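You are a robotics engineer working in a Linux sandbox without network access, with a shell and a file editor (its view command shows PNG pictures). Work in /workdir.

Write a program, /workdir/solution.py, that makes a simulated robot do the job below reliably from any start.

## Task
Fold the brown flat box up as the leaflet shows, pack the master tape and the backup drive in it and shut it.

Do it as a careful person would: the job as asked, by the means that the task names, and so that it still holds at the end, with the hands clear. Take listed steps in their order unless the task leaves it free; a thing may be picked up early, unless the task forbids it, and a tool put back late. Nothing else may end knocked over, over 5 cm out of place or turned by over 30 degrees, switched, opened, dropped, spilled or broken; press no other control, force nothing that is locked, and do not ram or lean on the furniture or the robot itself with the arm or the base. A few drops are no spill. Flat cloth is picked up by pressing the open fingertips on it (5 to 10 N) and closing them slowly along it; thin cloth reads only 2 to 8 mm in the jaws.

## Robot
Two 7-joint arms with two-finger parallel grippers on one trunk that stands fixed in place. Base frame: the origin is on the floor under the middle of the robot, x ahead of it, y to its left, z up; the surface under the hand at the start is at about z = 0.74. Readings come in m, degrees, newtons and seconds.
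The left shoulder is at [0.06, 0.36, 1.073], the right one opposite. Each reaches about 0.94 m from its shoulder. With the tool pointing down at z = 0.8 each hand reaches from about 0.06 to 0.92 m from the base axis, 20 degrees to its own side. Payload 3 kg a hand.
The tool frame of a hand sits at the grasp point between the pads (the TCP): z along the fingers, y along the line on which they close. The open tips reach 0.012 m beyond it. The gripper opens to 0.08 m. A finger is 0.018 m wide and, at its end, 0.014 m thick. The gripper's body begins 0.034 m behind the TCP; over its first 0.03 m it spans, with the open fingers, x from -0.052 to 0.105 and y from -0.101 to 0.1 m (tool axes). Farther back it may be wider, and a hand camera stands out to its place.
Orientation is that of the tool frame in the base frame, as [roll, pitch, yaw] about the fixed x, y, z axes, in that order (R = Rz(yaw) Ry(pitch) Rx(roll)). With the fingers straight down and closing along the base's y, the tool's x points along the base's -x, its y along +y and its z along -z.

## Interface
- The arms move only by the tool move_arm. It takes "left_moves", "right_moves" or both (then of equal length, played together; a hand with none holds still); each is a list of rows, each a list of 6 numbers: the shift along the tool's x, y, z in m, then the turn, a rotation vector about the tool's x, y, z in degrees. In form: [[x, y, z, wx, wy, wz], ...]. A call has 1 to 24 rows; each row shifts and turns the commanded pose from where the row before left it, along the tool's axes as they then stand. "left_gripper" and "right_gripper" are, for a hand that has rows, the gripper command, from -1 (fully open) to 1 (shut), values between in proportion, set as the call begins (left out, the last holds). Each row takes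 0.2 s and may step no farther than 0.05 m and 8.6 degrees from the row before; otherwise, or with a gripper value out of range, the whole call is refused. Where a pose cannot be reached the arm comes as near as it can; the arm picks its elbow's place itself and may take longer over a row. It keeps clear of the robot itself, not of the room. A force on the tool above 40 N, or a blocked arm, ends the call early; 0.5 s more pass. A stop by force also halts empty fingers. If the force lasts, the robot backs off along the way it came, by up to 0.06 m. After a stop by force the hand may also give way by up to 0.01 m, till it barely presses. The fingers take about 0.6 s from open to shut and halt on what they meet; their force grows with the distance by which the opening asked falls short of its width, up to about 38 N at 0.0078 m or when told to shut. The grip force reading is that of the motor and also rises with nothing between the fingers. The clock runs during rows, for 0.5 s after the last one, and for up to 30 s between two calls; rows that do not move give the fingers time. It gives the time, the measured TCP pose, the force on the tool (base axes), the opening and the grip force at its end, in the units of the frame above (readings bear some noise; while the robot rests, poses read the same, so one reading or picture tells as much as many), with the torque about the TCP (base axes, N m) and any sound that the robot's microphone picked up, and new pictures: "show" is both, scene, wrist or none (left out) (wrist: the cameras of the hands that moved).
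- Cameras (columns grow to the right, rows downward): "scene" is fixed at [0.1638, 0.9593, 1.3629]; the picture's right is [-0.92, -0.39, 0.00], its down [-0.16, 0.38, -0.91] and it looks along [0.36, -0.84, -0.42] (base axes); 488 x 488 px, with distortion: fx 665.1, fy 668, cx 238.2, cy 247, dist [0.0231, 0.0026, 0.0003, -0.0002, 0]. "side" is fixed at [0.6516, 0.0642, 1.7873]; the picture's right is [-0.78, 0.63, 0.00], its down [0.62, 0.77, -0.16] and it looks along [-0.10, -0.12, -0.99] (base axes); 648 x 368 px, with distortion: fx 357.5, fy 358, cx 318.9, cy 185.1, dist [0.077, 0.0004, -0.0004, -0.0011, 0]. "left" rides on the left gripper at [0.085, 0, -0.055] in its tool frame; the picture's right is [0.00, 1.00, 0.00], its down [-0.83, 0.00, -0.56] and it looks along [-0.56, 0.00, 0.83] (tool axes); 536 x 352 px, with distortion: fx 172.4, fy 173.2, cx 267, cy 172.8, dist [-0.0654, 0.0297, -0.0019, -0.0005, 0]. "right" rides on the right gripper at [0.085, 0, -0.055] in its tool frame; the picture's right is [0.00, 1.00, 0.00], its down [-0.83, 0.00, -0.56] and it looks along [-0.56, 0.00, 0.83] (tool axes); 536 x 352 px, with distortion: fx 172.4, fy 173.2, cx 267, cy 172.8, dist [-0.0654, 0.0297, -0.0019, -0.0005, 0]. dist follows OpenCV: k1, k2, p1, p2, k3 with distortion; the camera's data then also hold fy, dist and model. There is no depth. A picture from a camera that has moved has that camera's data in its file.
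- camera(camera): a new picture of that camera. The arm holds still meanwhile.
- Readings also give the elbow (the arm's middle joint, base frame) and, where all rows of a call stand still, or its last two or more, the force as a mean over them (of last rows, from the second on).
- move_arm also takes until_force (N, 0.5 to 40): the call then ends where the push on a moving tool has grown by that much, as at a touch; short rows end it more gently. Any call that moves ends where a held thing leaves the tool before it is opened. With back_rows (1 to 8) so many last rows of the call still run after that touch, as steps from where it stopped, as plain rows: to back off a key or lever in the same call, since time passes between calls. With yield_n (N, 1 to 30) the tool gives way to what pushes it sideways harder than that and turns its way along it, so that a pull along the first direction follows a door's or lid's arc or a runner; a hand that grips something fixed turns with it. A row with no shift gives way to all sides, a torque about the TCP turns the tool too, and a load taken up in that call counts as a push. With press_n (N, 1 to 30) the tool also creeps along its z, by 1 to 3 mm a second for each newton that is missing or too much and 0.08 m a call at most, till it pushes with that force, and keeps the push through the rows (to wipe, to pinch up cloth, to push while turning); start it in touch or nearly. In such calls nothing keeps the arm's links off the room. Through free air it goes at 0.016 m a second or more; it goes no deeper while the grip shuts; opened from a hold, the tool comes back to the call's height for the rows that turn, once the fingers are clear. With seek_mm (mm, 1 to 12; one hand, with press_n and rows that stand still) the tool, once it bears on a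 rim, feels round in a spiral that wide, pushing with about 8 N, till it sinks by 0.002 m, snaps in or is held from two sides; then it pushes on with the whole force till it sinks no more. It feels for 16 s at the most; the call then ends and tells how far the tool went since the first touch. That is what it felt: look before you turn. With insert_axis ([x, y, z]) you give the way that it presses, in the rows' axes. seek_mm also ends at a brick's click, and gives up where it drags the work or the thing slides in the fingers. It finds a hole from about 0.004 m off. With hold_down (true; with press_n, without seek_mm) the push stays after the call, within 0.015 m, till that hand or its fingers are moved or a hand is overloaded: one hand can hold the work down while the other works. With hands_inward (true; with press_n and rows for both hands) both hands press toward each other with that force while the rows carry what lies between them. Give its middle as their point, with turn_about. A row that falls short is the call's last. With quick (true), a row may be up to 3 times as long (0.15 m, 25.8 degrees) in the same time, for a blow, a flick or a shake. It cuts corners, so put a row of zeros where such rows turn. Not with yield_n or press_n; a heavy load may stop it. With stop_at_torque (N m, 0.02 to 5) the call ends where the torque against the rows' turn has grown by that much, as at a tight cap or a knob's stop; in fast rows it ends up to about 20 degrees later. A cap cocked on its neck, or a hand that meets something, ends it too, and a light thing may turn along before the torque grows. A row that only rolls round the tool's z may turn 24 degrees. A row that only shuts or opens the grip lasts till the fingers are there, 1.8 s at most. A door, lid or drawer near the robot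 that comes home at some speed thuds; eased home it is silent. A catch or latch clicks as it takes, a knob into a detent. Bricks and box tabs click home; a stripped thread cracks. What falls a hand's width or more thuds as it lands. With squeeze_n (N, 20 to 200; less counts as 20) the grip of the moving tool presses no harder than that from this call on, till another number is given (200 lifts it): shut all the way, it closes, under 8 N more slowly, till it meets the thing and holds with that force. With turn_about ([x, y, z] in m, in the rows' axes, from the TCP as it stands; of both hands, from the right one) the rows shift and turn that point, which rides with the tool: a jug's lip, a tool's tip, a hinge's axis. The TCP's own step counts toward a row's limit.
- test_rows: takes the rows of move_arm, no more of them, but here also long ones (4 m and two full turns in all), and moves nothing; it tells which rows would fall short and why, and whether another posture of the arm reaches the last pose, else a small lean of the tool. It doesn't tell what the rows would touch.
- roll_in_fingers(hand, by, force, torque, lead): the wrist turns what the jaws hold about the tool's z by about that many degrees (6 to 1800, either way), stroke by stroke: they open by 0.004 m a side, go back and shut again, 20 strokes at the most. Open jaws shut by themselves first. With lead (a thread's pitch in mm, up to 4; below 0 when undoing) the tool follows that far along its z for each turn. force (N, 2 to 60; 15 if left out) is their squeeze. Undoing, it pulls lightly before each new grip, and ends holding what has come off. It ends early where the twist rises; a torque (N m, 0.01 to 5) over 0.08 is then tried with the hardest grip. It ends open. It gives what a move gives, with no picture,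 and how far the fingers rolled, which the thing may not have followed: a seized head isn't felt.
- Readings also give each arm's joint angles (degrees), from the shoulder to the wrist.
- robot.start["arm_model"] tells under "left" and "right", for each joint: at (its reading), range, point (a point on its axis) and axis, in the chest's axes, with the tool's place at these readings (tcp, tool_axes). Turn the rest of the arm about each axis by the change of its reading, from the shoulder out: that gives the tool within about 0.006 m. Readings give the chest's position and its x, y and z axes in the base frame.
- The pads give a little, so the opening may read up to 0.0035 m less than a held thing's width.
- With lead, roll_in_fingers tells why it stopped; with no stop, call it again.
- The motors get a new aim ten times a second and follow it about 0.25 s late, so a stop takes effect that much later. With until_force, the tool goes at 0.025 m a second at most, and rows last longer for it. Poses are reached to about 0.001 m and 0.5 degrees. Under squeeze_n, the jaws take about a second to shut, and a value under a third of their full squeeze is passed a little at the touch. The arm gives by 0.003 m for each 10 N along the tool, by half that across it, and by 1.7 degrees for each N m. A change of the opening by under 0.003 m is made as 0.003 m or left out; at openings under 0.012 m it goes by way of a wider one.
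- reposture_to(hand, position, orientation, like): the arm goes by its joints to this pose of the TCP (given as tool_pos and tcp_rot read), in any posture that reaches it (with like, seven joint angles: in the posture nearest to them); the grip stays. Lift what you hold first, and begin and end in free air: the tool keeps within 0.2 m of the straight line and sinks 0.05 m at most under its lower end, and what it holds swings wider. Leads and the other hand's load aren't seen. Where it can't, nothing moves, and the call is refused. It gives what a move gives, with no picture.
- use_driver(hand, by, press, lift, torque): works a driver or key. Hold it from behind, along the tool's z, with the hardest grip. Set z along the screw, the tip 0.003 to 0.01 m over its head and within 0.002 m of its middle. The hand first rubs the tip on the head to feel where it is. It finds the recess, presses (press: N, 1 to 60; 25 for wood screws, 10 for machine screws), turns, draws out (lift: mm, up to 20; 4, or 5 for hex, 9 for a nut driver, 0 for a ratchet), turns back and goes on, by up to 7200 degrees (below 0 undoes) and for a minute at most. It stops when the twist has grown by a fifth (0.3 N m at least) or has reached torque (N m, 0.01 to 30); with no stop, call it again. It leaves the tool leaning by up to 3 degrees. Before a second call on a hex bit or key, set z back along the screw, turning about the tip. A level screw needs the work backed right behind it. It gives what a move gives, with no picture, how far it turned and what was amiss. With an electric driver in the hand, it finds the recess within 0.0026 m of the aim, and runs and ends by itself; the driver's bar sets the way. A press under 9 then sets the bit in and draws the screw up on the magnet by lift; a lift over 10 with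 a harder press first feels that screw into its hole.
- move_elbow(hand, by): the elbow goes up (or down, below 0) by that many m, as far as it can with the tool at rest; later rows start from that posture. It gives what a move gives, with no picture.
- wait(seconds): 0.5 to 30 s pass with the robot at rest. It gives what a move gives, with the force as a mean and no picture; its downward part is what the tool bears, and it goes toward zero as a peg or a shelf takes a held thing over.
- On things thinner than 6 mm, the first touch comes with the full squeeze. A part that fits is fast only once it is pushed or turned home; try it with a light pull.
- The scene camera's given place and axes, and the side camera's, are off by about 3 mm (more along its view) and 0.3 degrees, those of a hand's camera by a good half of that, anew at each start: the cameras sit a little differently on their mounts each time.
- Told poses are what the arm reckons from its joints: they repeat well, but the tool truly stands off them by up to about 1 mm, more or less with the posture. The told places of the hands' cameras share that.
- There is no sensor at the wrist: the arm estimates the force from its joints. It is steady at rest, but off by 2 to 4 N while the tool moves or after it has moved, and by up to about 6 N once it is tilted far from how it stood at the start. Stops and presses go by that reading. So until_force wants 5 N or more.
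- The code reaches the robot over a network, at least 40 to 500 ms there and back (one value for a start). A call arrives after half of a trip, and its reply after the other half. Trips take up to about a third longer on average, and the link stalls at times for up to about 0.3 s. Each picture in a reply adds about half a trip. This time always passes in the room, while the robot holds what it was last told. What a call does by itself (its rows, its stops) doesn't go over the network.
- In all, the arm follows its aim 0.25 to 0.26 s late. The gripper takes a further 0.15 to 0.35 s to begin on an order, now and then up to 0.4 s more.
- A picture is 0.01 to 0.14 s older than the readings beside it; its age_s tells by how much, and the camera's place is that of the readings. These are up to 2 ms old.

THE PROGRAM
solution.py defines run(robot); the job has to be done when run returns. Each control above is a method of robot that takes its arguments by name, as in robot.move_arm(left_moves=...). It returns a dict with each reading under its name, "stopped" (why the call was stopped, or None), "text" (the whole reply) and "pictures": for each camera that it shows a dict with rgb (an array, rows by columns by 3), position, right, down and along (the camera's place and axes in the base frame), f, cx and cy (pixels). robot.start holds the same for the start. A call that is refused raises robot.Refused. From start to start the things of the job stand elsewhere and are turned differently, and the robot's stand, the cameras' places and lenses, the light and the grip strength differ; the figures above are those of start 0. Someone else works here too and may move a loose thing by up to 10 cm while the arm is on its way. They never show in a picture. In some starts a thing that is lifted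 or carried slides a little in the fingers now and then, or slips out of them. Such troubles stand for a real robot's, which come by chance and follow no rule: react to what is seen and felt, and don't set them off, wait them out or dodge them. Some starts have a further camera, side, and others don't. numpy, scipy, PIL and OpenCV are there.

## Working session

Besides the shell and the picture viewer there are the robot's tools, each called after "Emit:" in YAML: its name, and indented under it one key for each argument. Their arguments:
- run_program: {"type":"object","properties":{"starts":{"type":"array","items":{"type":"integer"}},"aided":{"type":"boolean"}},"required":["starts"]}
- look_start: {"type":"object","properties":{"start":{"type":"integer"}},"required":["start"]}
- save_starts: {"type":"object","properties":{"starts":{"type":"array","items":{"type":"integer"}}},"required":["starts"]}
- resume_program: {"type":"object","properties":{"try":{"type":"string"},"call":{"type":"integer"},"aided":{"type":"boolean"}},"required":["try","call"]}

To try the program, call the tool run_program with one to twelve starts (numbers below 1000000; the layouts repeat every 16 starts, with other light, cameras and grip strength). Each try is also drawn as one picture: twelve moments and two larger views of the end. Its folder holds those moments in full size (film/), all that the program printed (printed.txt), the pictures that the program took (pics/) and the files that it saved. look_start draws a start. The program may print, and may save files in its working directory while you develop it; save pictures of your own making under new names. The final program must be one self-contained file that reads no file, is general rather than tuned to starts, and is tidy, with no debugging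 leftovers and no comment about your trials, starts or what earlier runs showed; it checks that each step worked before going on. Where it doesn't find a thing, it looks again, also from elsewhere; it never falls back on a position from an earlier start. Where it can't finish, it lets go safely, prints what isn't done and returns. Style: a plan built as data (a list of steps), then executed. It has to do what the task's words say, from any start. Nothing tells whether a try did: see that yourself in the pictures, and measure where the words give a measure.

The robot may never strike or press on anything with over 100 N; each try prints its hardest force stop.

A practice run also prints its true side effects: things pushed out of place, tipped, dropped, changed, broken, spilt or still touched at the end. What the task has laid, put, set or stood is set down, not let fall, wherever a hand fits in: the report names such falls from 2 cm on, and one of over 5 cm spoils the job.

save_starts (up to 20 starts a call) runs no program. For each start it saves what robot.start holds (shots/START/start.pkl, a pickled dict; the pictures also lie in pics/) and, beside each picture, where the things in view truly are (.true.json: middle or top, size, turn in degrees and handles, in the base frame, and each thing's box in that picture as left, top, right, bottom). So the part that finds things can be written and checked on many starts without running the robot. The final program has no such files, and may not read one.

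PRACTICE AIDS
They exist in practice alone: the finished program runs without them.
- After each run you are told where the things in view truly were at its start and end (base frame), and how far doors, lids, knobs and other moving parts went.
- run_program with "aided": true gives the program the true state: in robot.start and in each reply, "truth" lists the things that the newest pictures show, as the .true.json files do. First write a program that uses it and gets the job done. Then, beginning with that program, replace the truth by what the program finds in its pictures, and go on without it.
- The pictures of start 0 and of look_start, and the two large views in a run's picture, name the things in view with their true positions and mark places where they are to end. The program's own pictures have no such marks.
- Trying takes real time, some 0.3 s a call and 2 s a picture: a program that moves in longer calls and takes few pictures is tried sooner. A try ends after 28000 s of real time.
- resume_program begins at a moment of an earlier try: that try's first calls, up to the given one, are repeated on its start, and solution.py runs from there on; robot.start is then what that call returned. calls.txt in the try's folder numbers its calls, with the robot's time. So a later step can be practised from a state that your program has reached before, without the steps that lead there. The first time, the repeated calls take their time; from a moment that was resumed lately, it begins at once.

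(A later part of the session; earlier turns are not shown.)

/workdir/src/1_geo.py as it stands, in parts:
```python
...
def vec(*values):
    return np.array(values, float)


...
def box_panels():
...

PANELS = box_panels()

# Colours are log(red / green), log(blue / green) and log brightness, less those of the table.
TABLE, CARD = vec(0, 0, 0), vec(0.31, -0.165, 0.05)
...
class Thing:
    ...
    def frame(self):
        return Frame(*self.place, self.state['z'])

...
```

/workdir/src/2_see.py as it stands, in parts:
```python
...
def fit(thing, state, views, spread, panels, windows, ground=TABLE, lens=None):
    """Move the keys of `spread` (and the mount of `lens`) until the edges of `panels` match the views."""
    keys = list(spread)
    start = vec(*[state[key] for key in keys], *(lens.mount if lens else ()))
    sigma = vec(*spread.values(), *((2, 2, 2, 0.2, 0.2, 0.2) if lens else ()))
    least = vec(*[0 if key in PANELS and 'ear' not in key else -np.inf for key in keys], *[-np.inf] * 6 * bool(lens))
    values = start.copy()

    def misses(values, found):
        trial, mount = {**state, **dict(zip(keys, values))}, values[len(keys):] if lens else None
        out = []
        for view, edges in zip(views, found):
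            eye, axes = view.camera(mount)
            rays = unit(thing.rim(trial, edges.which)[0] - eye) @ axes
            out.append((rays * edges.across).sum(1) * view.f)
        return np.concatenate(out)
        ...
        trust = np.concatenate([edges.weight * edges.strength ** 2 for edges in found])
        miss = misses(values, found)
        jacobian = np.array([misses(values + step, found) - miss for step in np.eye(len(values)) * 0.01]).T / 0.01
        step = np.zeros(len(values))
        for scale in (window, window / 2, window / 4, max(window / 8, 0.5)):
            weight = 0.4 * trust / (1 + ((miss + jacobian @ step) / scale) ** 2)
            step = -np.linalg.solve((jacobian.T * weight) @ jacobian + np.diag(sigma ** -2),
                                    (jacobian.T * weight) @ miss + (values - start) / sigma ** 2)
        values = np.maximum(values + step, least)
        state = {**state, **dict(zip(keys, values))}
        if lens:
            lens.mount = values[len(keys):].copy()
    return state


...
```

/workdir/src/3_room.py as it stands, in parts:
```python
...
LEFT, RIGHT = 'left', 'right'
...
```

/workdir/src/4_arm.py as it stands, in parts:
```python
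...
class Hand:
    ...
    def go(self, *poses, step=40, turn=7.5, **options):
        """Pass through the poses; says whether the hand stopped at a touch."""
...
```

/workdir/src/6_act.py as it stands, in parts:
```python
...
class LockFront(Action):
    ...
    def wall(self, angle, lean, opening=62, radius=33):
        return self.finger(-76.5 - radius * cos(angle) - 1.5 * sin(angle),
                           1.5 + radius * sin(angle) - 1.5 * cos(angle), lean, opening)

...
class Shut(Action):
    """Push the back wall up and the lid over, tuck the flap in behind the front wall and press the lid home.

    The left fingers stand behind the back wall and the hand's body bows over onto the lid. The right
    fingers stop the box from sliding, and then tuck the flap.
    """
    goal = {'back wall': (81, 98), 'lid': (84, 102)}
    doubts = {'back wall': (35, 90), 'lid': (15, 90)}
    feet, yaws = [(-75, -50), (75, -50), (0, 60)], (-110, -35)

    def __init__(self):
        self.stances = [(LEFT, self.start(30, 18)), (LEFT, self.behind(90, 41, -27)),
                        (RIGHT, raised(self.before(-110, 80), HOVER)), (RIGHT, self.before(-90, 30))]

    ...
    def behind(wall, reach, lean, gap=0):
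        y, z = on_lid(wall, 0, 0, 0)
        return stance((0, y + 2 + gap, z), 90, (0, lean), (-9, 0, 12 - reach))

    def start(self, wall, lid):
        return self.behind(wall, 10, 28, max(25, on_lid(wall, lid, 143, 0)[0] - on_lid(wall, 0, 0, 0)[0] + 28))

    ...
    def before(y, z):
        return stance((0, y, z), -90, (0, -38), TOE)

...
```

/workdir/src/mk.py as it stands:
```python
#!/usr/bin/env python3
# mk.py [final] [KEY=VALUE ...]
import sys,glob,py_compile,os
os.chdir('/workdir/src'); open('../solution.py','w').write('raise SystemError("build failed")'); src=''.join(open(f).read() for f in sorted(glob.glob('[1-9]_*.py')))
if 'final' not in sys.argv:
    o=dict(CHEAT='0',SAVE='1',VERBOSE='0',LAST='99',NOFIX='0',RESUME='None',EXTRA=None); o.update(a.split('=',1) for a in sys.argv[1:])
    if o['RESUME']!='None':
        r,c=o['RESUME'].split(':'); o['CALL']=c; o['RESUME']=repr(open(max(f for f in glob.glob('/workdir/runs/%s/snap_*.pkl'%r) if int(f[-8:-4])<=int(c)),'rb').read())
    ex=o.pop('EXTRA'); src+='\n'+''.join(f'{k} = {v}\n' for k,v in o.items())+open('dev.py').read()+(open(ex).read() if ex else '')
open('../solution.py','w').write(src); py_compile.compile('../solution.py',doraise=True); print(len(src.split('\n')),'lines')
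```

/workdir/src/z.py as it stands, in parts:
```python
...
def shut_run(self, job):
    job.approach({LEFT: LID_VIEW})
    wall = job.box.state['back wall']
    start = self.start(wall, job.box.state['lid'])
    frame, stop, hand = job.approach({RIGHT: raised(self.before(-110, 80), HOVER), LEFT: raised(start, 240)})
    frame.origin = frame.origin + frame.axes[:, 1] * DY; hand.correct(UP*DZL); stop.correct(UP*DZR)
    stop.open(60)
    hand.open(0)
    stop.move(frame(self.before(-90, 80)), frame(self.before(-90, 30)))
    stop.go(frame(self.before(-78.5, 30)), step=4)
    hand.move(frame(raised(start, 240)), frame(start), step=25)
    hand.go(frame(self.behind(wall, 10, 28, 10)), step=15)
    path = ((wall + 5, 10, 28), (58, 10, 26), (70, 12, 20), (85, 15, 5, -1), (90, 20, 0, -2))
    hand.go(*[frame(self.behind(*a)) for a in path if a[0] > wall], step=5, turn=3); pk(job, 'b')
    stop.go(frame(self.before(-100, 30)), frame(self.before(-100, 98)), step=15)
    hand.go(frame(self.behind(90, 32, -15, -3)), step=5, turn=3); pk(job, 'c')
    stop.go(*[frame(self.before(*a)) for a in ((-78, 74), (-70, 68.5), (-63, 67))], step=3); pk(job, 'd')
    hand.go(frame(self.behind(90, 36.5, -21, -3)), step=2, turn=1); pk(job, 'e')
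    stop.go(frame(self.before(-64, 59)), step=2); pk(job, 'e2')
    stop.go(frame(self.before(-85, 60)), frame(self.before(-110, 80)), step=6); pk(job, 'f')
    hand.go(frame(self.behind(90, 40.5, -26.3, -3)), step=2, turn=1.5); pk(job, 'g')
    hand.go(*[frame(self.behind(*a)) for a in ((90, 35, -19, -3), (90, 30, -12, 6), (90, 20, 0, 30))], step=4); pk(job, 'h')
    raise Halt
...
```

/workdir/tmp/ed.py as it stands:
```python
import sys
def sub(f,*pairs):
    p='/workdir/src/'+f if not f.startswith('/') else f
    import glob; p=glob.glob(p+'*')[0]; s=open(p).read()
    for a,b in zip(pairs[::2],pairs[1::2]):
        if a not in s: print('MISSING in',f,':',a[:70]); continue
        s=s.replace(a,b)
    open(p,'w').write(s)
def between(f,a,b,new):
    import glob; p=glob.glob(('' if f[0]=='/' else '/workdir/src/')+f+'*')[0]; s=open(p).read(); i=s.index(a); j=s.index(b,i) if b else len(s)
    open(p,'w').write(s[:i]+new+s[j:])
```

```bash
cd /workdir/tmp; cat > e.py <<'E'
from ed import *
between('6_', "        path = ((wall + 5, 10, 28), (58, 10, 26)", "        hand.go(frame(self.behind(90, 40.5", '''        path = ((wall + 5, 10, 28), (58, 10, 26), (70, 12, 20), (85, 15, 5, -1), (90, 20, 0, -2))
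        hand.go(*[frame(self.behind(*a)) for a in path if a[0] > wall], step=5, turn=3)
        stop.go(frame(self.before(-100, 30)), frame(self.before(-100, 98)), step=15)
        hand.go(frame(self.behind(90, 32, -15, -3)), step=5, turn=3)
        stop.go(*[frame(self.before(*a)) for a in ((-78, 74), (-70, 68.5), (-63, 67))], step=3)
        hand.go(frame(self.behind(90, 36.5, -21, -3)), step=2, turn=1)
        stop.go(frame(self.before(-64, 59)), step=2)
        stop.go(frame(self.before(-85, 60)), frame(self.before(-110, 80)), step=6)
''')
sub('6_', "(RIGHT, self.before(-90, 30))]", "(RIGHT, self.before(-95, 30))]",
 "fingers stop the box from sliding, and then tuck the flap.", "fingers stop the box from sliding; then they come down on the flap and draw it in behind the wall.")
sub('2_', '''    least = vec(*[0 if key in PANELS and 'ear' not in key else -np.inf for key in keys], *[-np.inf] * 6 * bool(lens))
    values = start.copy()
''', '''    least, most = np.array([LIMITS.get(key, (-np.inf, np.inf)) for key in keys + ['mount'] * 6 * bool(lens)]).T
    values = start.copy()
''', "values = np.maximum(values + step, least)", "values = np.clip(values + step, least, most)")
sub('1_', '''PANELS = box_panels()
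''', '''PANELS = box_panels()
LIMITS = {name: (0, 104 if name == 'lid' else 180) for name in PANELS if 'ear' not in name}
''')
E
python e.py; cd ../src; ./mk.py; cd ../tmp; python replay.py ../runs/116_start172/look_0625_box.pkl ../runs/116_start172/look_0768_box.pkl ../runs/116_start165/look_0569_box.pkl 2>&1 | tail -5; cat replay.py | head -20
```

```text
1870 lines
ns/116_start172/look_0625_box.pkl q0.81 [-0.6 -0.7 -0.1] back wall 52/51  lid 46/46 was q0.80
ns/116_start172/look_0768_box.pkl q0.81 [ 0.2 -0.6 -0.4] back wall 54/52  lid 45/53 was q0.84
ns/116_start165/look_0569_box.pkl q0.83 [-1.  -3.2 -0.3] back wall 48/50  lid 48/46 was q0.83
import sys; sys.path.insert(0,'/workdir/tmp')
from reroom import *
np.set_printoptions(precision=1, suppress=True, linewidth=200)
def load(f):
    L=pickle.load(open(f,'rb')); t=new_box() if L['name']=='box' else new_goods(L['name']); t.state=dict(L['state']); return L,t,views_of(L)
def show(t,s,v,ground=TABLE):
    im=np.ascontiguousarray(np.asarray(v.picture['rgb'])[...,::-1]); k=1.5; im=cv2.resize(im,None,fx=k,fy=k,interpolation=cv2.INTER_CUBIC)
    e=find_edges(t,s,v,np.ones(len(t.names),bool),2,ground); q=e.strength*np.exp(-(e.offset/1.8)**2)
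    for p,w in zip(v.pixels(t.rim(s,e.which)[0]),q): cv2.circle(im,tuple(((p+.5)*k-.5).round().astype(int)),1,(0,int(255*w),int(255*(1-w))),-1)
    return im
def err(L,s):
    T=L['truth']
    if 'x' not in T: return ''
    dy=wrap(s['yaw']-T['yaw']) if L['name']=='box' else wrap(2*(s['yaw']-T['yaw']))/2
    return str(vec(s['x']-T['x'],s['y']-T['y'],dy))+' '.join(' %s %.0f/%.0f'%(k,s[k],T.get(k,-99)) for k in L['creases'] or {})
if __name__=='__main__':
    ims=[]
    for f in sys.argv[1:]:
        L,t,vs=load(f); s,q=recognise(t,vs,L['creases'],L['radius'],L['turn'],L['ground']); print(f[5:],'q%.2f'%q,err(L,s),'was q%.2f'%L['q'])
        ims+=[show(t,s,v,L['ground']) for v in vs]
```

Emit:
run_program:
  starts: [176,177,178,179,180,182,184,185,188,189,190,191]
  aided: true

```text
start 176: the program ran to its end; ended at 1138 s after 588 calls; force stops 0; side effects: none; picture: runs/121_start176/film.png
truly, at the start (base frame, m): brown flat box middle [0.578, -0.058, 0.741], turned -84.0 degrees; master tape middle [0.588, 0.163, 0.748], turned -59.0 degrees; brown flat box inside top [0.58, -0.058, 0.743], turned -84.0 degrees; backup drive middle [0.759, 0.183, 0.749], turned 74.0 degrees; brown strip knob middle [0.618, 0.326, 0.749], turned -80.0 degrees; purple strip knob middle [0.558, 0.378, 0.749], turned -110.0 degrees; orange fader cap middle [0.618, 0.378, 0.748], turned -105.0 degrees; yellow key cap middle [0.678, 0.326, 0.747], turned -78.0 degrees; brown strip knob middle [0.558, 0.43, 0.749], turned -125.0 degrees; white strip knob middle [0.678, 0.378, 0.749], turned -65.0 degrees; red key cap middle [0.618, 0.43, 0.747], turned -78.0 degrees; green strip knob middle [0.678, 0.43, 0.749], turned -45.0 degrees; brown flat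 box right side middle [0.59, -0.166, 0.741], turned to 0.0 degrees (shut 90.0, open 0.0); brown flat box right back ear middle [0.687, -0.154, 0.741], turned to 0.0 degrees (shut 90.0, open 0.0); brown flat box right front ear middle [0.49, -0.177, 0.741], turned to -0.0 degrees (shut 90.0, open 0.0); brown flat box left side middle [0.566, 0.049, 0.741], turned to 0.0 degrees (shut 90.0, open 0.0)
truly, at the end (base frame, m): brown flat box middle [0.52, -0.029, 0.741], turned -59.0 degrees; master tape middle [0.499, 0.007, 0.751], turned 30.0 degrees; brown flat box inside top [0.521, -0.028, 0.743], turned -59.0 degrees; backup drive middle [0.537, -0.052, 0.752], turned -145.0 degrees; purple strip knob middle [0.558, 0.378, 0.749], turned -110.0 degrees; red key cap middle [0.618, 0.43, 0.747], turned -78.0 degrees; orange fader cap middle [0.618, 0.378, 0.748], turned -105.0 degrees; brown strip knob middle [0.618, 0.326, 0.749], turned -80.0 degrees; green strip knob middle [0.678, 0.43, 0.749], turned -45.0 degrees; white strip knob middle [0.678, 0.378, 0.749], turned -65.0 degrees
truly, parts that move: brown flat box right side turns from 90 (shut) to 0 (open) degrees: 0 at the start, 0 to 161.8 on the way, 90.4 at the end; brown flat box right back ear turns from 90 (shut) to 0 (open) degrees: 0 at the start, -78.9 to 160.9 on the way, 89.4 at the end; brown flat box right front ear turns from 90 (shut) to 0 (open) degrees: -0 at the start, -78.9 to 158.5 on the way, 89.6 at the end; brown flat box left side turns from 90 (shut) to 0 (open) degrees: 0 at the start, 0 to 161.9 on the way, 89.3 at the end; brown flat box back wall turns from 90 (shut) to 0 (open) degrees: -0 at the start, -0.4 to 90.6 on the way, 87.8 at the end; brown flat box right lid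 wing turns from 90 (shut) to 0 (open) degrees: 0 at the start, -0.1 to 172 on the way, 94.5 at the end; brown flat box front wall turns from 90 (shut) to 0 (open) degrees: -0 at the start, -0.3 to 90.7 on the way, 89.4 at the end; brown flat box wall top turns from 90 (shut) to 0 (open) degrees: -0 at the start, -0 to 84.9 on the way, 82.3 at the end
  the backup drive slipped out
the box is done

start 177: the program ran to its end; ended at 1401 s after 638 calls; force stops 1, the hardest at 40 N; side effects: none; picture: runs/121_start177/film.png
truly, at the start (base frame, m): brown flat box middle [0.517, -0.051, 0.741], turned -124.0 degrees; master tape middle [0.708, 0.113, 0.748], turned 129.0 degrees; brown flat box inside top [0.519, -0.052, 0.743], turned -124.0 degrees; backup drive middle [0.48, 0.165, 0.749], turned -7.0 degrees; brown flat box right back ear middle [0.537, -0.195, 0.741], turned to 0.0 degrees (shut 90.0, open 0.0); brown flat box right lid wing middle [0.622, -0.242, 0.741], turned to 0.0 degrees (shut 90.0, open 0.0); brown flat box right side middle [0.456, -0.141, 0.741], turned to 0.0 degrees (shut 90.0, open 0.0); brown flat box back wall middle [0.598, -0.107, 0.741], turned to -0.0 degrees (shut 90.0, open 0.0); green strip knob middle [0.528, 0.33, 0.749], turned -45.0 degrees; brown flat box lid middle [0.675, -0.159, 0.741], turned to 0.0 degrees (shut 90.0, open 0.0); white strip knob middle [0.528, 0.278, 0.749], turned -65.0 degrees; red key cap middle [0.468, 0.33, 0.747], turned -78.0 degrees; orange fader cap middle [0.468, 0.278, 0.748], turned -105.0 degrees; yellow key cap middle [0.528, 0.226, 0.747], turned -78.0 degrees; brown flat box right front ear middle [0.373, -0.084, 0.741], turned to -0.0 degrees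 (shut 90.0, open 0.0); brown strip knob middle [0.468, 0.226, 0.749], turned -80.0 degrees
truly, at the end (base frame, m): brown flat box middle [0.482, -0.009, 0.741], turned -50.0 degrees; master tape middle [0.453, 0.022, 0.751], turned -140.0 degrees; brown flat box inside top [0.484, -0.008, 0.743], turned -50.0 degrees; backup drive middle [0.505, -0.029, 0.752], turned 41.0 degrees; brown strip knob middle [0.408, 0.33, 0.749], turned -125.0 degrees; red key cap middle [0.468, 0.33, 0.747], turned -78.0 degrees; purple strip knob middle [0.408, 0.278, 0.749], turned -110.0 degrees; channel strip plinth middle [0.463, 0.59, 0.782], turned -90.0 degrees; orange fader cap middle [0.468, 0.278, 0.748], turned -105.0 degrees; green strip knob middle [0.528, 0.33, 0.749], turned -45.0 degrees; white strip knob middle [0.528, 0.278, 0.749], turned -65.0 degrees; brown strip knob middle [0.468, 0.226, 0.749], turned -80.0 degrees; channel strip hood middle [0.583, 0.59, 0.765], turned -90.0 degrees; leaflet middle [0.69, -0.523, 0.873], turned -102.0 degrees; yellow key cap middle [0.528, 0.226, 0.747], turned -78.0 degrees
truly, parts that move: brown flat box right back ear turns from 90 (shut) to 0 (open) degrees: 0 at the start, -78.9 to 161.4 on the way, 89.4 at the end; brown flat box right lid wing turns from 90 (shut) to 0 (open) degrees: 0 at the start, -0.1 to 172 on the way, 95.1 at the end; brown flat box right side turns from 90 (shut) to 0 (open) degrees: 0 at the start, 0 to 161.5 on the way, 89.6 at the end; brown flat box back wall turns from 90 (shut) to 0 (open) degrees: -0 at the start, -0.4 to 90.6 on the way, 87.8 at the end; brown flat box lid turns from 90 (shut) to 0 (open) degrees: 0 at the start, -0.1 to 94.9 on the way, 94.9 at the end; brown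 flat box right front ear turns from 90 (shut) to 0 (open) degrees: -0 at the start, -78.9 to 161.4 on the way, 89.5 at the end; brown flat box lid flap turns from 90 (shut) to 0 (open) degrees: 0 at the start, 0 to 111.4 on the way, 84.8 at the end; brown flat box front wall turns from 90 (shut) to 0 (open) degrees: -0 at the start, -0.3 to 90.8 on the way, 89.4 at the end
  a finger came down on something beside the backup drive
  the right hand stopped in row 3 (left hand): the force on the tool passed its 
the box is done

start 178: the program ran to its end; ended at 1242 s after 598 calls; force stops 0; side effects: none; picture: runs/121_start178/film.png
truly, at the start (base frame, m): brown flat box middle [0.469, -0.132, 0.741], turned -87.0 degrees; master tape middle [0.426, 0.209, 0.748], turned 96.0 degrees; brown flat box inside top [0.47, -0.132, 0.743], turned -87.0 degrees; backup drive middle [0.634, 0.104, 0.749], turned -165.0 degrees; brown flat box right back ear middle [0.571, -0.236, 0.741], turned to 0.0 degrees (shut 90.0, open 0.0); brown flat box back wall middle [0.567, -0.128, 0.741], turned to -0.0 degrees (shut 90.0, open 0.0); brown flat box right side middle [0.474, -0.24, 0.741], turned to 0.0 degrees (shut 90.0, open 0.0); brown flat box right lid wing middle [0.667, -0.221, 0.741], turned to 0.0 degrees (shut 90.0, open 0.0); brown flat box lid middle [0.66, -0.123, 0.741], turned to 0.0 degrees (shut 90.0, open 0.0); brown strip knob middle [0.518, 0.226, 0.749], turned -80.0 degrees; purple strip knob middle [0.458, 0.278, 0.749], turned -110.0 degrees; orange fader cap middle [0.518, 0.278, 0.748], turned -105.0 degrees; yellow key cap middle [0.578, 0.226, 0.747], turned -78.0 degrees; brown flat box right front ear middle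 [0.373, -0.245, 0.741], turned to -0.0 degrees (shut 90.0, open 0.0); white strip knob middle [0.578, 0.278, 0.749], turned -65.0 degrees; brown strip knob middle [0.458, 0.33, 0.749], turned -125.0 degrees
truly, at the end (base frame, m): brown flat box middle [0.498, -0.022, 0.741], turned -60.0 degrees; master tape middle [0.473, 0.013, 0.751], turned -151.0 degrees; brown flat box inside top [0.499, -0.022, 0.743], turned -60.0 degrees; backup drive middle [0.514, -0.049, 0.752], turned 29.0 degrees; brown strip knob middle [0.458, 0.33, 0.749], turned -125.0 degrees; purple strip knob middle [0.458, 0.278, 0.749], turned -110.0 degrees; red key cap middle [0.518, 0.33, 0.747], turned -78.0 degrees; orange fader cap middle [0.518, 0.278, 0.748], turned -105.0 degrees; channel strip plinth middle [0.513, 0.59, 0.782], turned -90.0 degrees; green strip knob middle [0.578, 0.33, 0.749], turned -45.0 degrees; leaflet middle [0.679, -0.532, 0.873], turned -101.0 degrees; brown strip knob middle [0.518, 0.226, 0.749], turned -80.0 degrees; white strip knob middle [0.578, 0.278, 0.749], turned -65.0 degrees; yellow key cap middle [0.578, 0.226, 0.747], turned -78.0 degrees; channel strip hood middle [0.633, 0.59, 0.765], turned -90.0 degrees
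truly, parts that move: brown flat box right back ear turns from 90 (shut) to 0 (open) degrees: 0 at the start, -78.9 to 158.2 on the way, 89.5 at the end; brown flat box back wall turns from 90 (shut) to 0 (open) degrees: -0 at the start, -0.2 to 90.6 on the way, 89.7 at the end; brown flat box right side turns from 90 (shut) to 0 (open) degrees: 0 at the start, -0.1 to 161.5 on the way, 90.3 at the end; brown flat box right lid wing turns from 90 (shut) to 0 (open) degrees: 0 at the start, -0.1 to 172 on the way, 95.5 at the end; brown flat box lid turns from 90 (shut) to 0 (open) degrees: 0 at the start, -0.1 to 92.3 on the way, 92.3 at the end; brown flat box right front ear turns from 90 (shut) to 0 (open) degrees: -0 at the start, -78.9 to 161 on the way, 89.6 at the end; brown flat box left back ear turns from 90 (shut) to 0 (open) degrees: 0 at the start, -78.9 to 161 on the way, 89.5 at the end; brown flat box front wall turns from 90 (shut) to 0 (open) degrees: -0 at the start, -0.3 to 90.7 on the way, 89.4 at the end
  the backup drive slipped out
the box is done

start 179: the program ran to its end; ended at 1119 s after 577 calls; force stops 0; side effects: none; picture: runs/121_start179/film.png
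truly, at the start (base frame, m): brown flat box middle [0.509, -0.211, 0.741], turned -103.0 degrees; master tape middle [0.421, 0.037, 0.748], turned -40.0 degrees; brown flat box inside top [0.511, -0.212, 0.743], turned -103.0 degrees; backup drive middle [0.578, 0.004, 0.749], turned -110.0 degrees; brown flat box right front ear middle [0.388, -0.294, 0.741], turned to -0.0 degrees (shut 90.0, open 0.0); brown flat box right side middle [0.486, -0.317, 0.741], turned to 0.0 degrees (shut 90.0, open 0.0); yellow key cap middle [0.528, 0.126, 0.747], turned -78.0 degrees; white strip knob middle [0.528, 0.178, 0.749], turned -65.0 degrees; brown strip knob middle [0.468, 0.126, 0.749], turned -80.0 degrees; brown flat box front wall middle [0.414, -0.19, 0.741], turned to -0.0 degrees (shut 90.0, open 0.0); orange fader cap middle [0.468, 0.178, 0.748], turned -105.0 degrees; brown flat box wall top middle [0.389, -0.184, 0.741], turned to -0.0 degrees (shut 90.0, open 0.0); green strip knob middle [0.528, 0.23, 0.749], turned -45.0 degrees; brown flat box inner wall middle [0.365, -0.179, 0.741], turned to 0.0 degrees (shut 90.0, open 0.0); brown flat box right back ear middle [0.581, -0.338, 0.741], turned to 0.0 degrees (shut 90.0, open 0.0); red key cap middle [0.468, 0.23, 0.747], turned -78.0 degrees
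truly, at the end (base frame, m): brown flat box middle [0.516, -0.084, 0.741], turned -39.0 degrees; master tape middle [0.483, -0.056, 0.751], turned -129.0 degrees; brown flat box inside top [0.517, -0.083, 0.743], turned -39.0 degrees; backup drive middle [0.541, -0.108, 0.752], turned 55.0 degrees; channel strip plinth middle [0.463, 0.49, 0.782], turned -90.0 degrees; channel strip hood middle [0.583, 0.49, 0.765], turned -90.0 degrees; brown strip knob middle [0.408, 0.23, 0.749], turned -125.0 degrees; leaflet middle [0.595, -0.616, 0.873], turned -95.0 degrees; red key cap middle [0.468, 0.23, 0.747], turned -78.0 degrees; green strip knob middle [0.528, 0.23, 0.749], turned -45.0 degrees; purple strip knob middle [0.408, 0.178, 0.749], turned -110.0 degrees; brown flat box wall top middle [0.469, -0.141, 0.785], turned to 81.2 degrees (shut 90.0, open 0.0); orange fader cap middle [0.468, 0.178, 0.748], turned -105.0 degrees; brown flat box right front ear middle [0.515, -0.179, 0.763], turned to 89.5 degrees (shut 90.0, open 0.0); brown flat box front wall middle [0.467, -0.143, 0.763], turned to 89.4 degrees (shut 90.0, open 0.0); brown flat box inner wall middle [0.472, -0.138, 0.764], turned to 98.0 degrees (shut 90.0, open 0.0)
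truly, parts that move: brown flat box right front ear turns from 90 (shut) to 0 (open) degrees: -0 at the start, -78.8 to 162.7 on the way, 89.5 at the end; brown flat box right side turns from 90 (shut) to 0 (open) degrees: 0 at the start, -0.1 to 161.8 on the way, 89.5 at the end; brown flat box front wall turns from 90 (shut) to 0 (open) degrees: -0 at the start, -0.3 to 90.7 on the way, 89.4 at the end; brown flat box wall top turns from 90 (shut) to 0 (open) degrees: -0 at the start, -0 to 83.3 on the way, 81.2 at the end; brown flat box inner wall turns from 90 (shut) to 0 (open) degrees: 0 at the start, 0 to 154.6 on the way, 98 at the end; brown flat box right back ear turns from 90 (shut) to 0 (open) degrees: 0 at the start, -78.8 to 161.7 on the way, 89.5 at the end; brown flat box back wall turns from 90 (shut) to 0 (open) degrees: -0 at the start, -0.3 to 90.6 on the way, 89.2 at the end; brown flat box left front ear turns from 90 (shut) to 0 (open) degrees: -0 at the start, -78.9 to 163.4 on the way, 89.5 at the end
the box is done

start 180: the program ran to its end; ended at 1421 s after 669 calls; force stops 1, the hardest at 40 N; side effects: none; picture: runs/121_start180/film.png
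truly, at the start (base frame, m): brown flat box middle [0.399, -0.129, 0.741], turned -87.0 degrees; master tape middle [0.345, 0.124, 0.748], turned 133.0 degrees; brown flat box inside top [0.401, -0.129, 0.743], turned -87.0 degrees; backup drive middle [0.634, 0.172, 0.749], turned -158.0 degrees; brown strip knob middle [0.468, 0.226, 0.749], turned -80.0 degrees; yellow key cap middle [0.528, 0.226, 0.747], turned -78.0 degrees; white strip knob middle [0.528, 0.278, 0.749], turned -65.0 degrees; orange fader cap middle [0.468, 0.278, 0.748], turned -105.0 degrees; purple strip knob middle [0.408, 0.278, 0.749], turned -110.0 degrees; green strip knob middle [0.528, 0.33, 0.749], turned -45.0 degrees; red key cap middle [0.468, 0.33, 0.747], turned -78.0 degrees; brown flat box right back ear middle [0.503, -0.231, 0.741], turned to 0.0 degrees (shut 90.0, open 0.0); brown flat box right side middle [0.405, -0.237, 0.741], turned to 0.0 degrees (shut 90.0, open 0.0); brown strip knob middle [0.408, 0.33, 0.749], turned -125.0 degrees; brown flat box right lid wing middle [0.598, -0.216, 0.741], turned to 0.0 degrees (shut 90.0, open 0.0); brown flat box back wall middle [0.497, -0.123, 0.741], turned to -0.0 degrees (shut 90.0, open 0.0)
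truly, at the end (base frame, m): brown flat box middle [0.479, 0.0, 0.741], turned -50.0 degrees; master tape middle [0.453, 0.034, 0.751], turned -140.0 degrees; brown flat box inside top [0.48, 0.001, 0.743], turned -50.0 degrees; backup drive middle [0.506, -0.034, 0.752], turned 41.0 degrees; leaflet middle [0.58, -0.523, 0.873], turned -106.0 degrees; brown strip knob middle [0.408, 0.33, 0.749], turned -125.0 degrees; red key cap middle [0.468, 0.33, 0.747], turned -78.0 degrees; purple strip knob middle [0.408, 0.278, 0.749], turned -110.0 degrees; orange fader cap middle [0.468, 0.278, 0.748], turned -105.0 degrees; green strip knob middle [0.528, 0.33, 0.749], turned -45.0 degrees; channel strip plinth middle [0.463, 0.59, 0.782], turned -90.0 degrees; white strip knob middle [0.528, 0.278, 0.749], turned -65.0 degrees; brown strip knob middle [0.468, 0.226, 0.749], turned -80.0 degrees; channel strip hood middle [0.583, 0.59, 0.765], turned -90.0 degrees; yellow key cap middle [0.528, 0.226, 0.747], turned -78.0 degrees
truly, parts that move: brown flat box right back ear turns from 90 (shut) to 0 (open) degrees: 0 at the start, -78.9 to 160 on the way, 89.5 at the end; brown flat box right side turns from 90 (shut) to 0 (open) degrees: 0 at the start, -0.1 to 161.5 on the way, 89.7 at the end; brown flat box right lid wing turns from 90 (shut) to 0 (open) degrees: 0 at the start, -0.1 to 172 on the way, 94.9 at the end; brown flat box back wall turns from 90 (shut) to 0 (open) degrees: -0 at the start, -0.6 to 90.6 on the way, 88.8 at the end; brown flat box right front ear turns from 90 (shut) to 0 (open) degrees: -0 at the start, -78.9 to 159.5 on the way, 89.5 at the end; brown flat box lid turns from 90 (shut) to 0 (open) degrees: 0 at the start, -0.1 to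 92.2 on the way, 92.2 at the end; brown flat box front wall turns from 90 (shut) to 0 (open) degrees: -0 at the start, -0.3 to 90.7 on the way, 89.4 at the end; brown flat box wall top turns from 90 (shut) to 0 (open) degrees: -0 at the start, -0 to 81.6 on the way, 79.6 at the end
  a finger came down on something beside the backup drive
  the backup drive slipped out
  the left hand stopped in row 3 (right hand): the force on the tool passed its 
  the master tape slipped out
the box is done

start 182: the program ran to its end; ended at 1239 s after 614 calls; force stops 3, the hardest at 50 N; side effects: none; picture: runs/121_start182/film.png
truly, at the start (base frame, m): brown flat box middle [0.502, -0.024, 0.741], turned -88.0 degrees; master tape middle [0.464, 0.205, 0.748], turned -174.0 degrees; brown flat box inside top [0.504, -0.024, 0.743], turned -88.0 degrees; backup drive middle [0.598, 0.25, 0.749], turned 88.0 degrees; brown flat box right lid wing middle [0.699, -0.117, 0.741], turned to 0.0 degrees (shut 90.0, open 0.0); brown flat box right back ear middle [0.603, -0.129, 0.741], turned to 0.0 degrees (shut 90.0, open 0.0); brown flat box lid middle [0.693, -0.019, 0.741], turned to 0.0 degrees (shut 90.0, open 0.0); brown flat box back wall middle [0.6, -0.021, 0.741], turned to -0.0 degrees (shut 90.0, open 0.0); brown flat box right side middle [0.505, -0.132, 0.741], turned to 0.0 degrees (shut 90.0, open 0.0); brown flat box lid flap middle [0.782, -0.016, 0.741], turned to 0.0 degrees (shut 90.0, open 0.0); orange fader cap middle [0.568, 0.378, 0.748], turned -105.0 degrees; purple strip knob middle [0.508, 0.378, 0.749], turned -110.0 degrees; brown strip knob middle [0.568, 0.326, 0.749], turned -80.0 degrees; red key cap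 middle [0.568, 0.43, 0.747], turned -78.0 degrees; white strip knob middle [0.628, 0.378, 0.749], turned -65.0 degrees; brown strip knob middle [0.508, 0.43, 0.749], turned -125.0 degrees
truly, at the end (base frame, m): brown flat box middle [0.51, -0.002, 0.741], turned -60.0 degrees; master tape middle [0.487, 0.034, 0.751], turned 30.0 degrees; brown flat box inside top [0.511, -0.001, 0.743], turned -60.0 degrees; backup drive middle [0.526, -0.029, 0.752], turned -150.0 degrees; brown strip knob middle [0.508, 0.43, 0.749], turned -125.0 degrees; purple strip knob middle [0.508, 0.378, 0.749], turned -110.0 degrees; red key cap middle [0.568, 0.43, 0.747], turned -78.0 degrees; orange fader cap middle [0.568, 0.378, 0.748], turned -105.0 degrees; brown strip knob middle [0.568, 0.326, 0.749], turned -80.0 degrees; green strip knob middle [0.628, 0.43, 0.749], turned -45.0 degrees; white strip knob middle [0.628, 0.378, 0.749], turned -65.0 degrees; yellow key cap middle [0.628, 0.326, 0.747], turned -78.0 degrees; leaflet middle [0.753, -0.424, 0.873], turned -101.0 degrees
truly, parts that move: brown flat box right lid wing turns from 90 (shut) to 0 (open) degrees: 0 at the start, -0.1 to 172 on the way, 94.9 at the end; brown flat box right back ear turns from 90 (shut) to 0 (open) degrees: 0 at the start, -78.9 to 160.1 on the way, 89.5 at the end; brown flat box lid turns from 90 (shut) to 0 (open) degrees: 0 at the start, -0.1 to 93.1 on the way, 93.1 at the end; brown flat box back wall turns from 90 (shut) to 0 (open) degrees: -0 at the start, -0.6 to 90.6 on the way, 89.4 at the end; brown flat box right side turns from 90 (shut) to 0 (open) degrees: 0 at the start, 0 to 161.8 on the way, 90.1 at the end; brown flat box lid flap turns from 90 (shut) to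 0 (open) degrees: 0 at the start, 0 to 115.2 on the way, 86.9 at the end; brown flat box left lid wing turns from 90 (shut) to 0 (open) degrees: 0 at the start, -0.1 to 172 on the way, 90.9 at the end; brown flat box left back ear turns from 90 (shut) to 0 (open) degrees: 0 at the start, -78.8 to 160.3 on the way, 89.5 at the end
  the right hand stopped in row 24 (right hand): the force on the tool passed it
  the right hand stopped in row 4 (right hand): the force on the tool passed its
  the right hand stopped in row 3 (right hand): the force on the tool passed its
  the backup drive slipped out
the box is done

start 184: the program ran to its end; ended at 1130 s after 585 calls; force stops 0; side effects: none; picture: runs/121_start184/film.png
truly, at the start (base frame, m): brown flat box middle [0.581, -0.195, 0.741], turned -88.0 degrees; master tape middle [0.615, 0.003, 0.748], turned -29.0 degrees; brown flat box inside top [0.583, -0.195, 0.743], turned -88.0 degrees; backup drive middle [0.731, 0.043, 0.749], turned 87.0 degrees; brown flat box right front ear middle [0.485, -0.306, 0.741], turned to -0.0 degrees (shut 90.0, open 0.0); brown flat box right side middle [0.585, -0.303, 0.741], turned to 0.0 degrees (shut 90.0, open 0.0); yellow key cap middle [0.628, 0.176, 0.747], turned -78.0 degrees; brown flat box wall top middle [0.458, -0.198, 0.741], turned to -0.0 degrees (shut 90.0, open 0.0); brown flat box inner wall middle [0.434, -0.199, 0.741], turned to 0.0 degrees (shut 90.0, open 0.0); brown flat box front wall middle [0.483, -0.198, 0.741], turned to -0.0 degrees (shut 90.0, open 0.0); brown strip knob middle [0.568, 0.176, 0.749], turned -80.0 degrees; white strip knob middle [0.628, 0.228, 0.749], turned -65.0 degrees; orange fader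 cap middle [0.568, 0.228, 0.748], turned -105.0 degrees; green strip knob middle [0.628, 0.28, 0.749], turned -45.0 degrees; red key cap middle [0.568, 0.28, 0.747], turned -78.0 degrees; purple strip knob middle [0.508, 0.228, 0.749], turned -110.0 degrees
truly, at the end (base frame, m): brown flat box middle [0.515, -0.059, 0.741], turned -50.0 degrees; master tape middle [0.487, -0.028, 0.751], turned 40.0 degrees; brown flat box inside top [0.516, -0.058, 0.743], turned -50.0 degrees; backup drive middle [0.532, -0.082, 0.752], turned -143.0 degrees; brown strip knob middle [0.508, 0.28, 0.749], turned -125.0 degrees; channel strip plinth middle [0.563, 0.54, 0.782], turned -90.0 degrees; purple strip knob middle [0.508, 0.228, 0.749], turned -110.0 degrees; red key cap middle [0.568, 0.28, 0.747], turned -78.0 degrees; orange fader cap middle [0.568, 0.228, 0.748], turned -105.0 degrees; brown flat box right front ear middle [0.497, -0.152, 0.763], turned to 89.5 degrees (shut 90.0, open 0.0); green strip knob middle [0.628, 0.28, 0.749], turned -45.0 degrees; brown flat box wall top middle [0.459, -0.107, 0.785], turned to 81.3 degrees (shut 90.0, open 0.0)
truly, parts that move: brown flat box right front ear turns from 90 (shut) to 0 (open) degrees: -0 at the start, -78.9 to 161.7 on the way, 89.5 at the end; brown flat box right side turns from 90 (shut) to 0 (open) degrees: 0 at the start, -0.1 to 161.7 on the way, 89.6 at the end; brown flat box wall top turns from 90 (shut) to 0 (open) degrees: -0 at the start, -0 to 83.3 on the way, 81.3 at the end; brown flat box inner wall turns from 90 (shut) to 0 (open) degrees: 0 at the start, 0 to 154.5 on the way, 97.7 at the end; brown flat box front wall turns from 90 (shut) to 0 (open) degrees: -0 at the start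, -0.3 to 90.7 on the way, 89.4 at the end; brown flat box right back ear turns from 90 (shut) to 0 (open) degrees: 0 at the start, -78.9 to 161.6 on the way, 89.3 at the end; brown flat box left front ear turns from 90 (shut) to 0 (open) degrees: -0 at the start, -78.9 to 162.6 on the way, 89.5 at the end; brown flat box back wall turns from 90 (shut) to 0 (open) degrees: -0 at the start, -0.2 to 90.6 on the way, 87 at the end
the box is done

start 185: the program ran to its end; ended at 1284 s after 656 calls; force stops 1, the hardest at 40 N; side effects: none; picture: runs/121_start185/film.png
truly, at the start (base frame, m): brown flat box middle [0.508, -0.149, 0.741], turned 153.0 degrees; master tape middle [0.33, 0.054, 0.748], turned -43.0 degrees; brown flat box inside top [0.507, -0.15, 0.743], turned 153.0 degrees; backup drive middle [0.626, 0.068, 0.749], turned 83.0 degrees; white strip knob middle [0.528, 0.178, 0.749], turned -65.0 degrees; green strip knob middle [0.528, 0.23, 0.749], turned -45.0 degrees; yellow key cap middle [0.528, 0.126, 0.747], turned -78.0 degrees; orange fader cap middle [0.468, 0.178, 0.748], turned -105.0 degrees; red key cap middle [0.468, 0.23, 0.747], turned -78.0 degrees; brown strip knob middle [0.468, 0.126, 0.749], turned -80.0 degrees; purple strip knob middle [0.408, 0.178, 0.749], turned -110.0 degrees; brown flat box inner wall middle [0.575, -0.017, 0.741], turned to 0.0 degrees (shut 90.0, open 0.0); brown strip knob middle [0.408, 0.23, 0.749], turned -125.0 degrees; brown flat box left lid wing middle [0.508, -0.366, 0.741], turned to 0.0 degrees (shut 90.0, open 0.0); brown flat box left back ear middle [0.56, -0.285, 0.741], turned to 0.0 degrees (shut 90.0, open 0.0); brown flat box wall top middle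 [0.564, -0.039, 0.741], turned to -0.0 degrees (shut 90.0, open 0.0)
truly, at the end (base frame, m): brown flat box middle [0.515, -0.11, 0.741], turned -35.0 degrees; master tape middle [0.48, -0.085, 0.751], turned -125.0 degrees; brown flat box inside top [0.516, -0.108, 0.743], turned -35.0 degrees; backup drive middle [0.537, -0.127, 0.752], turned -129.0 degrees; channel strip plinth middle [0.463, 0.49, 0.782], turned -90.0 degrees; channel strip hood middle [0.583, 0.49, 0.765], turned -90.0 degrees; brown strip knob middle [0.408, 0.23, 0.749], turned -125.0 degrees; red key cap middle [0.468, 0.23, 0.747], turned -78.0 degrees; brown flat box wall top middle [0.473, -0.17, 0.785], turned to 82.5 degrees (shut 90.0, open 0.0); green strip knob middle [0.528, 0.23, 0.749], turned -45.0 degrees; brown flat box right front ear middle [0.522, -0.204, 0.763], turned to 89.5 degrees (shut 90.0, open 0.0); purple strip knob middle [0.408, 0.178, 0.749], turned -110.0 degrees; brown flat box front wall middle [0.471, -0.173, 0.763], turned to 89.4 degrees (shut 90.0, open 0.0); brown flat box lid flap middle [0.478, -0.163, 0.771], turned to 87.5 degrees (shut 90.0, open 0.0); brown flat box inner wall middle [0.475, -0.167, 0.764], turned to 96.5 degrees (shut 90.0, open 0.0); orange fader cap middle [0.468, 0.178, 0.748], turned -105.0 degrees
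truly, parts that move: brown flat box inner wall turns from 90 (shut) to 0 (open) degrees: 0 at the start, 0 to 154.4 on the way, 96.5 at the end; brown flat box left lid wing turns from 90 (shut) to 0 (open) degrees: 0 at the start, -0.1 to 172 on the way, 91.3 at the end; brown flat box left back ear turns from 90 (shut) to 0 (open) degrees: 0 at the start, -78.9 to 159.1 on the way, 89.3 at the end; brown flat box wall top turns from 90 (shut) to 0 (open) degrees: -0 at the start, -0 to 84.1 on the way, 82.5 at the end; brown flat box lid turns from 90 (shut) to 0 (open) degrees: 0 at the start, -0.1 to 91.7 on the way, 91.7 at the end; brown flat box back wall turns from 90 (shut) to 0 (open) degrees: -0 at the start, -0.2 to 90.6 on the way, 87 at the end; brown flat box lid flap turns from 90 (shut) to 0 (open) degrees: 0 at the start, 0 to 115.6 on the way, 87.5 at the end; brown flat box left side turns from 90 (shut) to 0 (open) degrees: 0 at the start, -0.1 to 161.6 on the way, 88.9 at the end
  the right hand stopped in row 3 (left hand): the force on the tool passed its 
  a finger came down on something beside the master tape
the box is done

start 188: the program ran to its end; ended at 1162 s after 545 calls; force stops 0; side effects: none; picture: runs/121_start188/film.png
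truly, at the start (base frame, m): brown flat box middle [0.426, -0.099, 0.741], turned -68.0 degrees; master tape middle [0.457, 0.114, 0.748], turned -167.0 degrees; brown flat box inside top [0.427, -0.098, 0.743], turned -68.0 degrees; backup drive middle [0.639, 0.13, 0.749], turned 164.0 degrees; brown flat box right back ear middle [0.557, -0.162, 0.741], turned to 0.0 degrees (shut 90.0, open 0.0); white strip knob middle [0.528, 0.228, 0.749], turned -65.0 degrees; yellow key cap middle [0.528, 0.176, 0.747], turned -78.0 degrees; green strip knob middle [0.528, 0.28, 0.749], turned -45.0 degrees; brown flat box right side middle [0.467, -0.199, 0.741], turned to 0.0 degrees (shut 90.0, open 0.0); brown strip knob middle [0.468, 0.176, 0.749], turned -80.0 degrees; orange fader cap middle [0.468, 0.228, 0.748], turned -105.0 degrees; brown flat box right lid wing middle [0.643, -0.116, 0.741], turned to 0.0 degrees (shut 90.0, open 0.0); red key cap middle [0.468, 0.28, 0.747], turned -78.0 degrees; brown flat box back wall middle [0.517, -0.062, 0.741], turned to -0.0 degrees (shut 90.0, open 0.0); purple strip knob middle [0.408, 0.228, 0.749], turned -110.0 degrees; brown strip knob middle [0.408, 0.28, 0.749], turned -125.0 degrees
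truly, at the end (base frame, m): brown flat box middle [0.492, -0.025, 0.741], turned -45.0 degrees; master tape middle [0.462, 0.003, 0.751], turned 45.0 degrees; brown flat box inside top [0.494, -0.024, 0.743], turned -45.0 degrees; backup drive middle [0.528, -0.058, 0.752], turned -134.0 degrees; channel strip plinth middle [0.463, 0.54, 0.782], turned -90.0 degrees; brown strip knob middle [0.408, 0.28, 0.749], turned -125.0 degrees; red key cap middle [0.468, 0.28, 0.747], turned -78.0 degrees; purple strip knob middle [0.408, 0.228, 0.749], turned -110.0 degrees; green strip knob middle [0.528, 0.28, 0.749], turned -45.0 degrees; channel strip hood middle [0.583, 0.54, 0.765], turned -90.0 degrees; orange fader cap middle [0.468, 0.228, 0.748], turned -105.0 degrees; leaflet middle [0.672, -0.567, 0.873], turned -108.0 degrees; white strip knob middle [0.528, 0.228, 0.749], turned -65.0 degrees; brown strip knob middle [0.468, 0.176, 0.749], turned -80.0 degrees; yellow key cap middle [0.528, 0.176, 0.747], turned -78.0 degrees
truly, parts that move: brown flat box right back ear turns from 90 (shut) to 0 (open) degrees: 0 at the start, -78.9 to 160.6 on the way, 89.4 at the end; brown flat box right side turns from 90 (shut) to 0 (open) degrees: 0 at the start, -0.1 to 161.6 on the way, 89.8 at the end; brown flat box right lid wing turns from 90 (shut) to 0 (open) degrees: 0 at the start, -0.1 to 172 on the way, 95.6 at the end; brown flat box back wall turns from 90 (shut) to 0 (open) degrees: -0 at the start, -0.4 to 90.6 on the way, 88.2 at the end; brown flat box lid turns from 90 (shut) to 0 (open) degrees: 0 at the start, -0.1 to 92.6 on the way, 92.6 at the end; brown flat box right front ear turns from 90 (shut) to 0 (open) degrees: -0 at the start,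 -78.9 to 160.3 on the way, 89.6 at the end; brown flat box wall top turns from 90 (shut) to 0 (open) degrees: -0 at the start, -0 to 79.3 on the way, 78.6 at the end; brown flat box front wall turns from 90 (shut) to 0 (open) degrees: -0 at the start, -0.3 to 90.7 on the way, 89.4 at the end
the box is done

start 189: the program ran to its end; ended at 1123 s after 569 calls; force stops 1, the hardest at 40 N; side effects: none; picture: runs/121_start189/film.png
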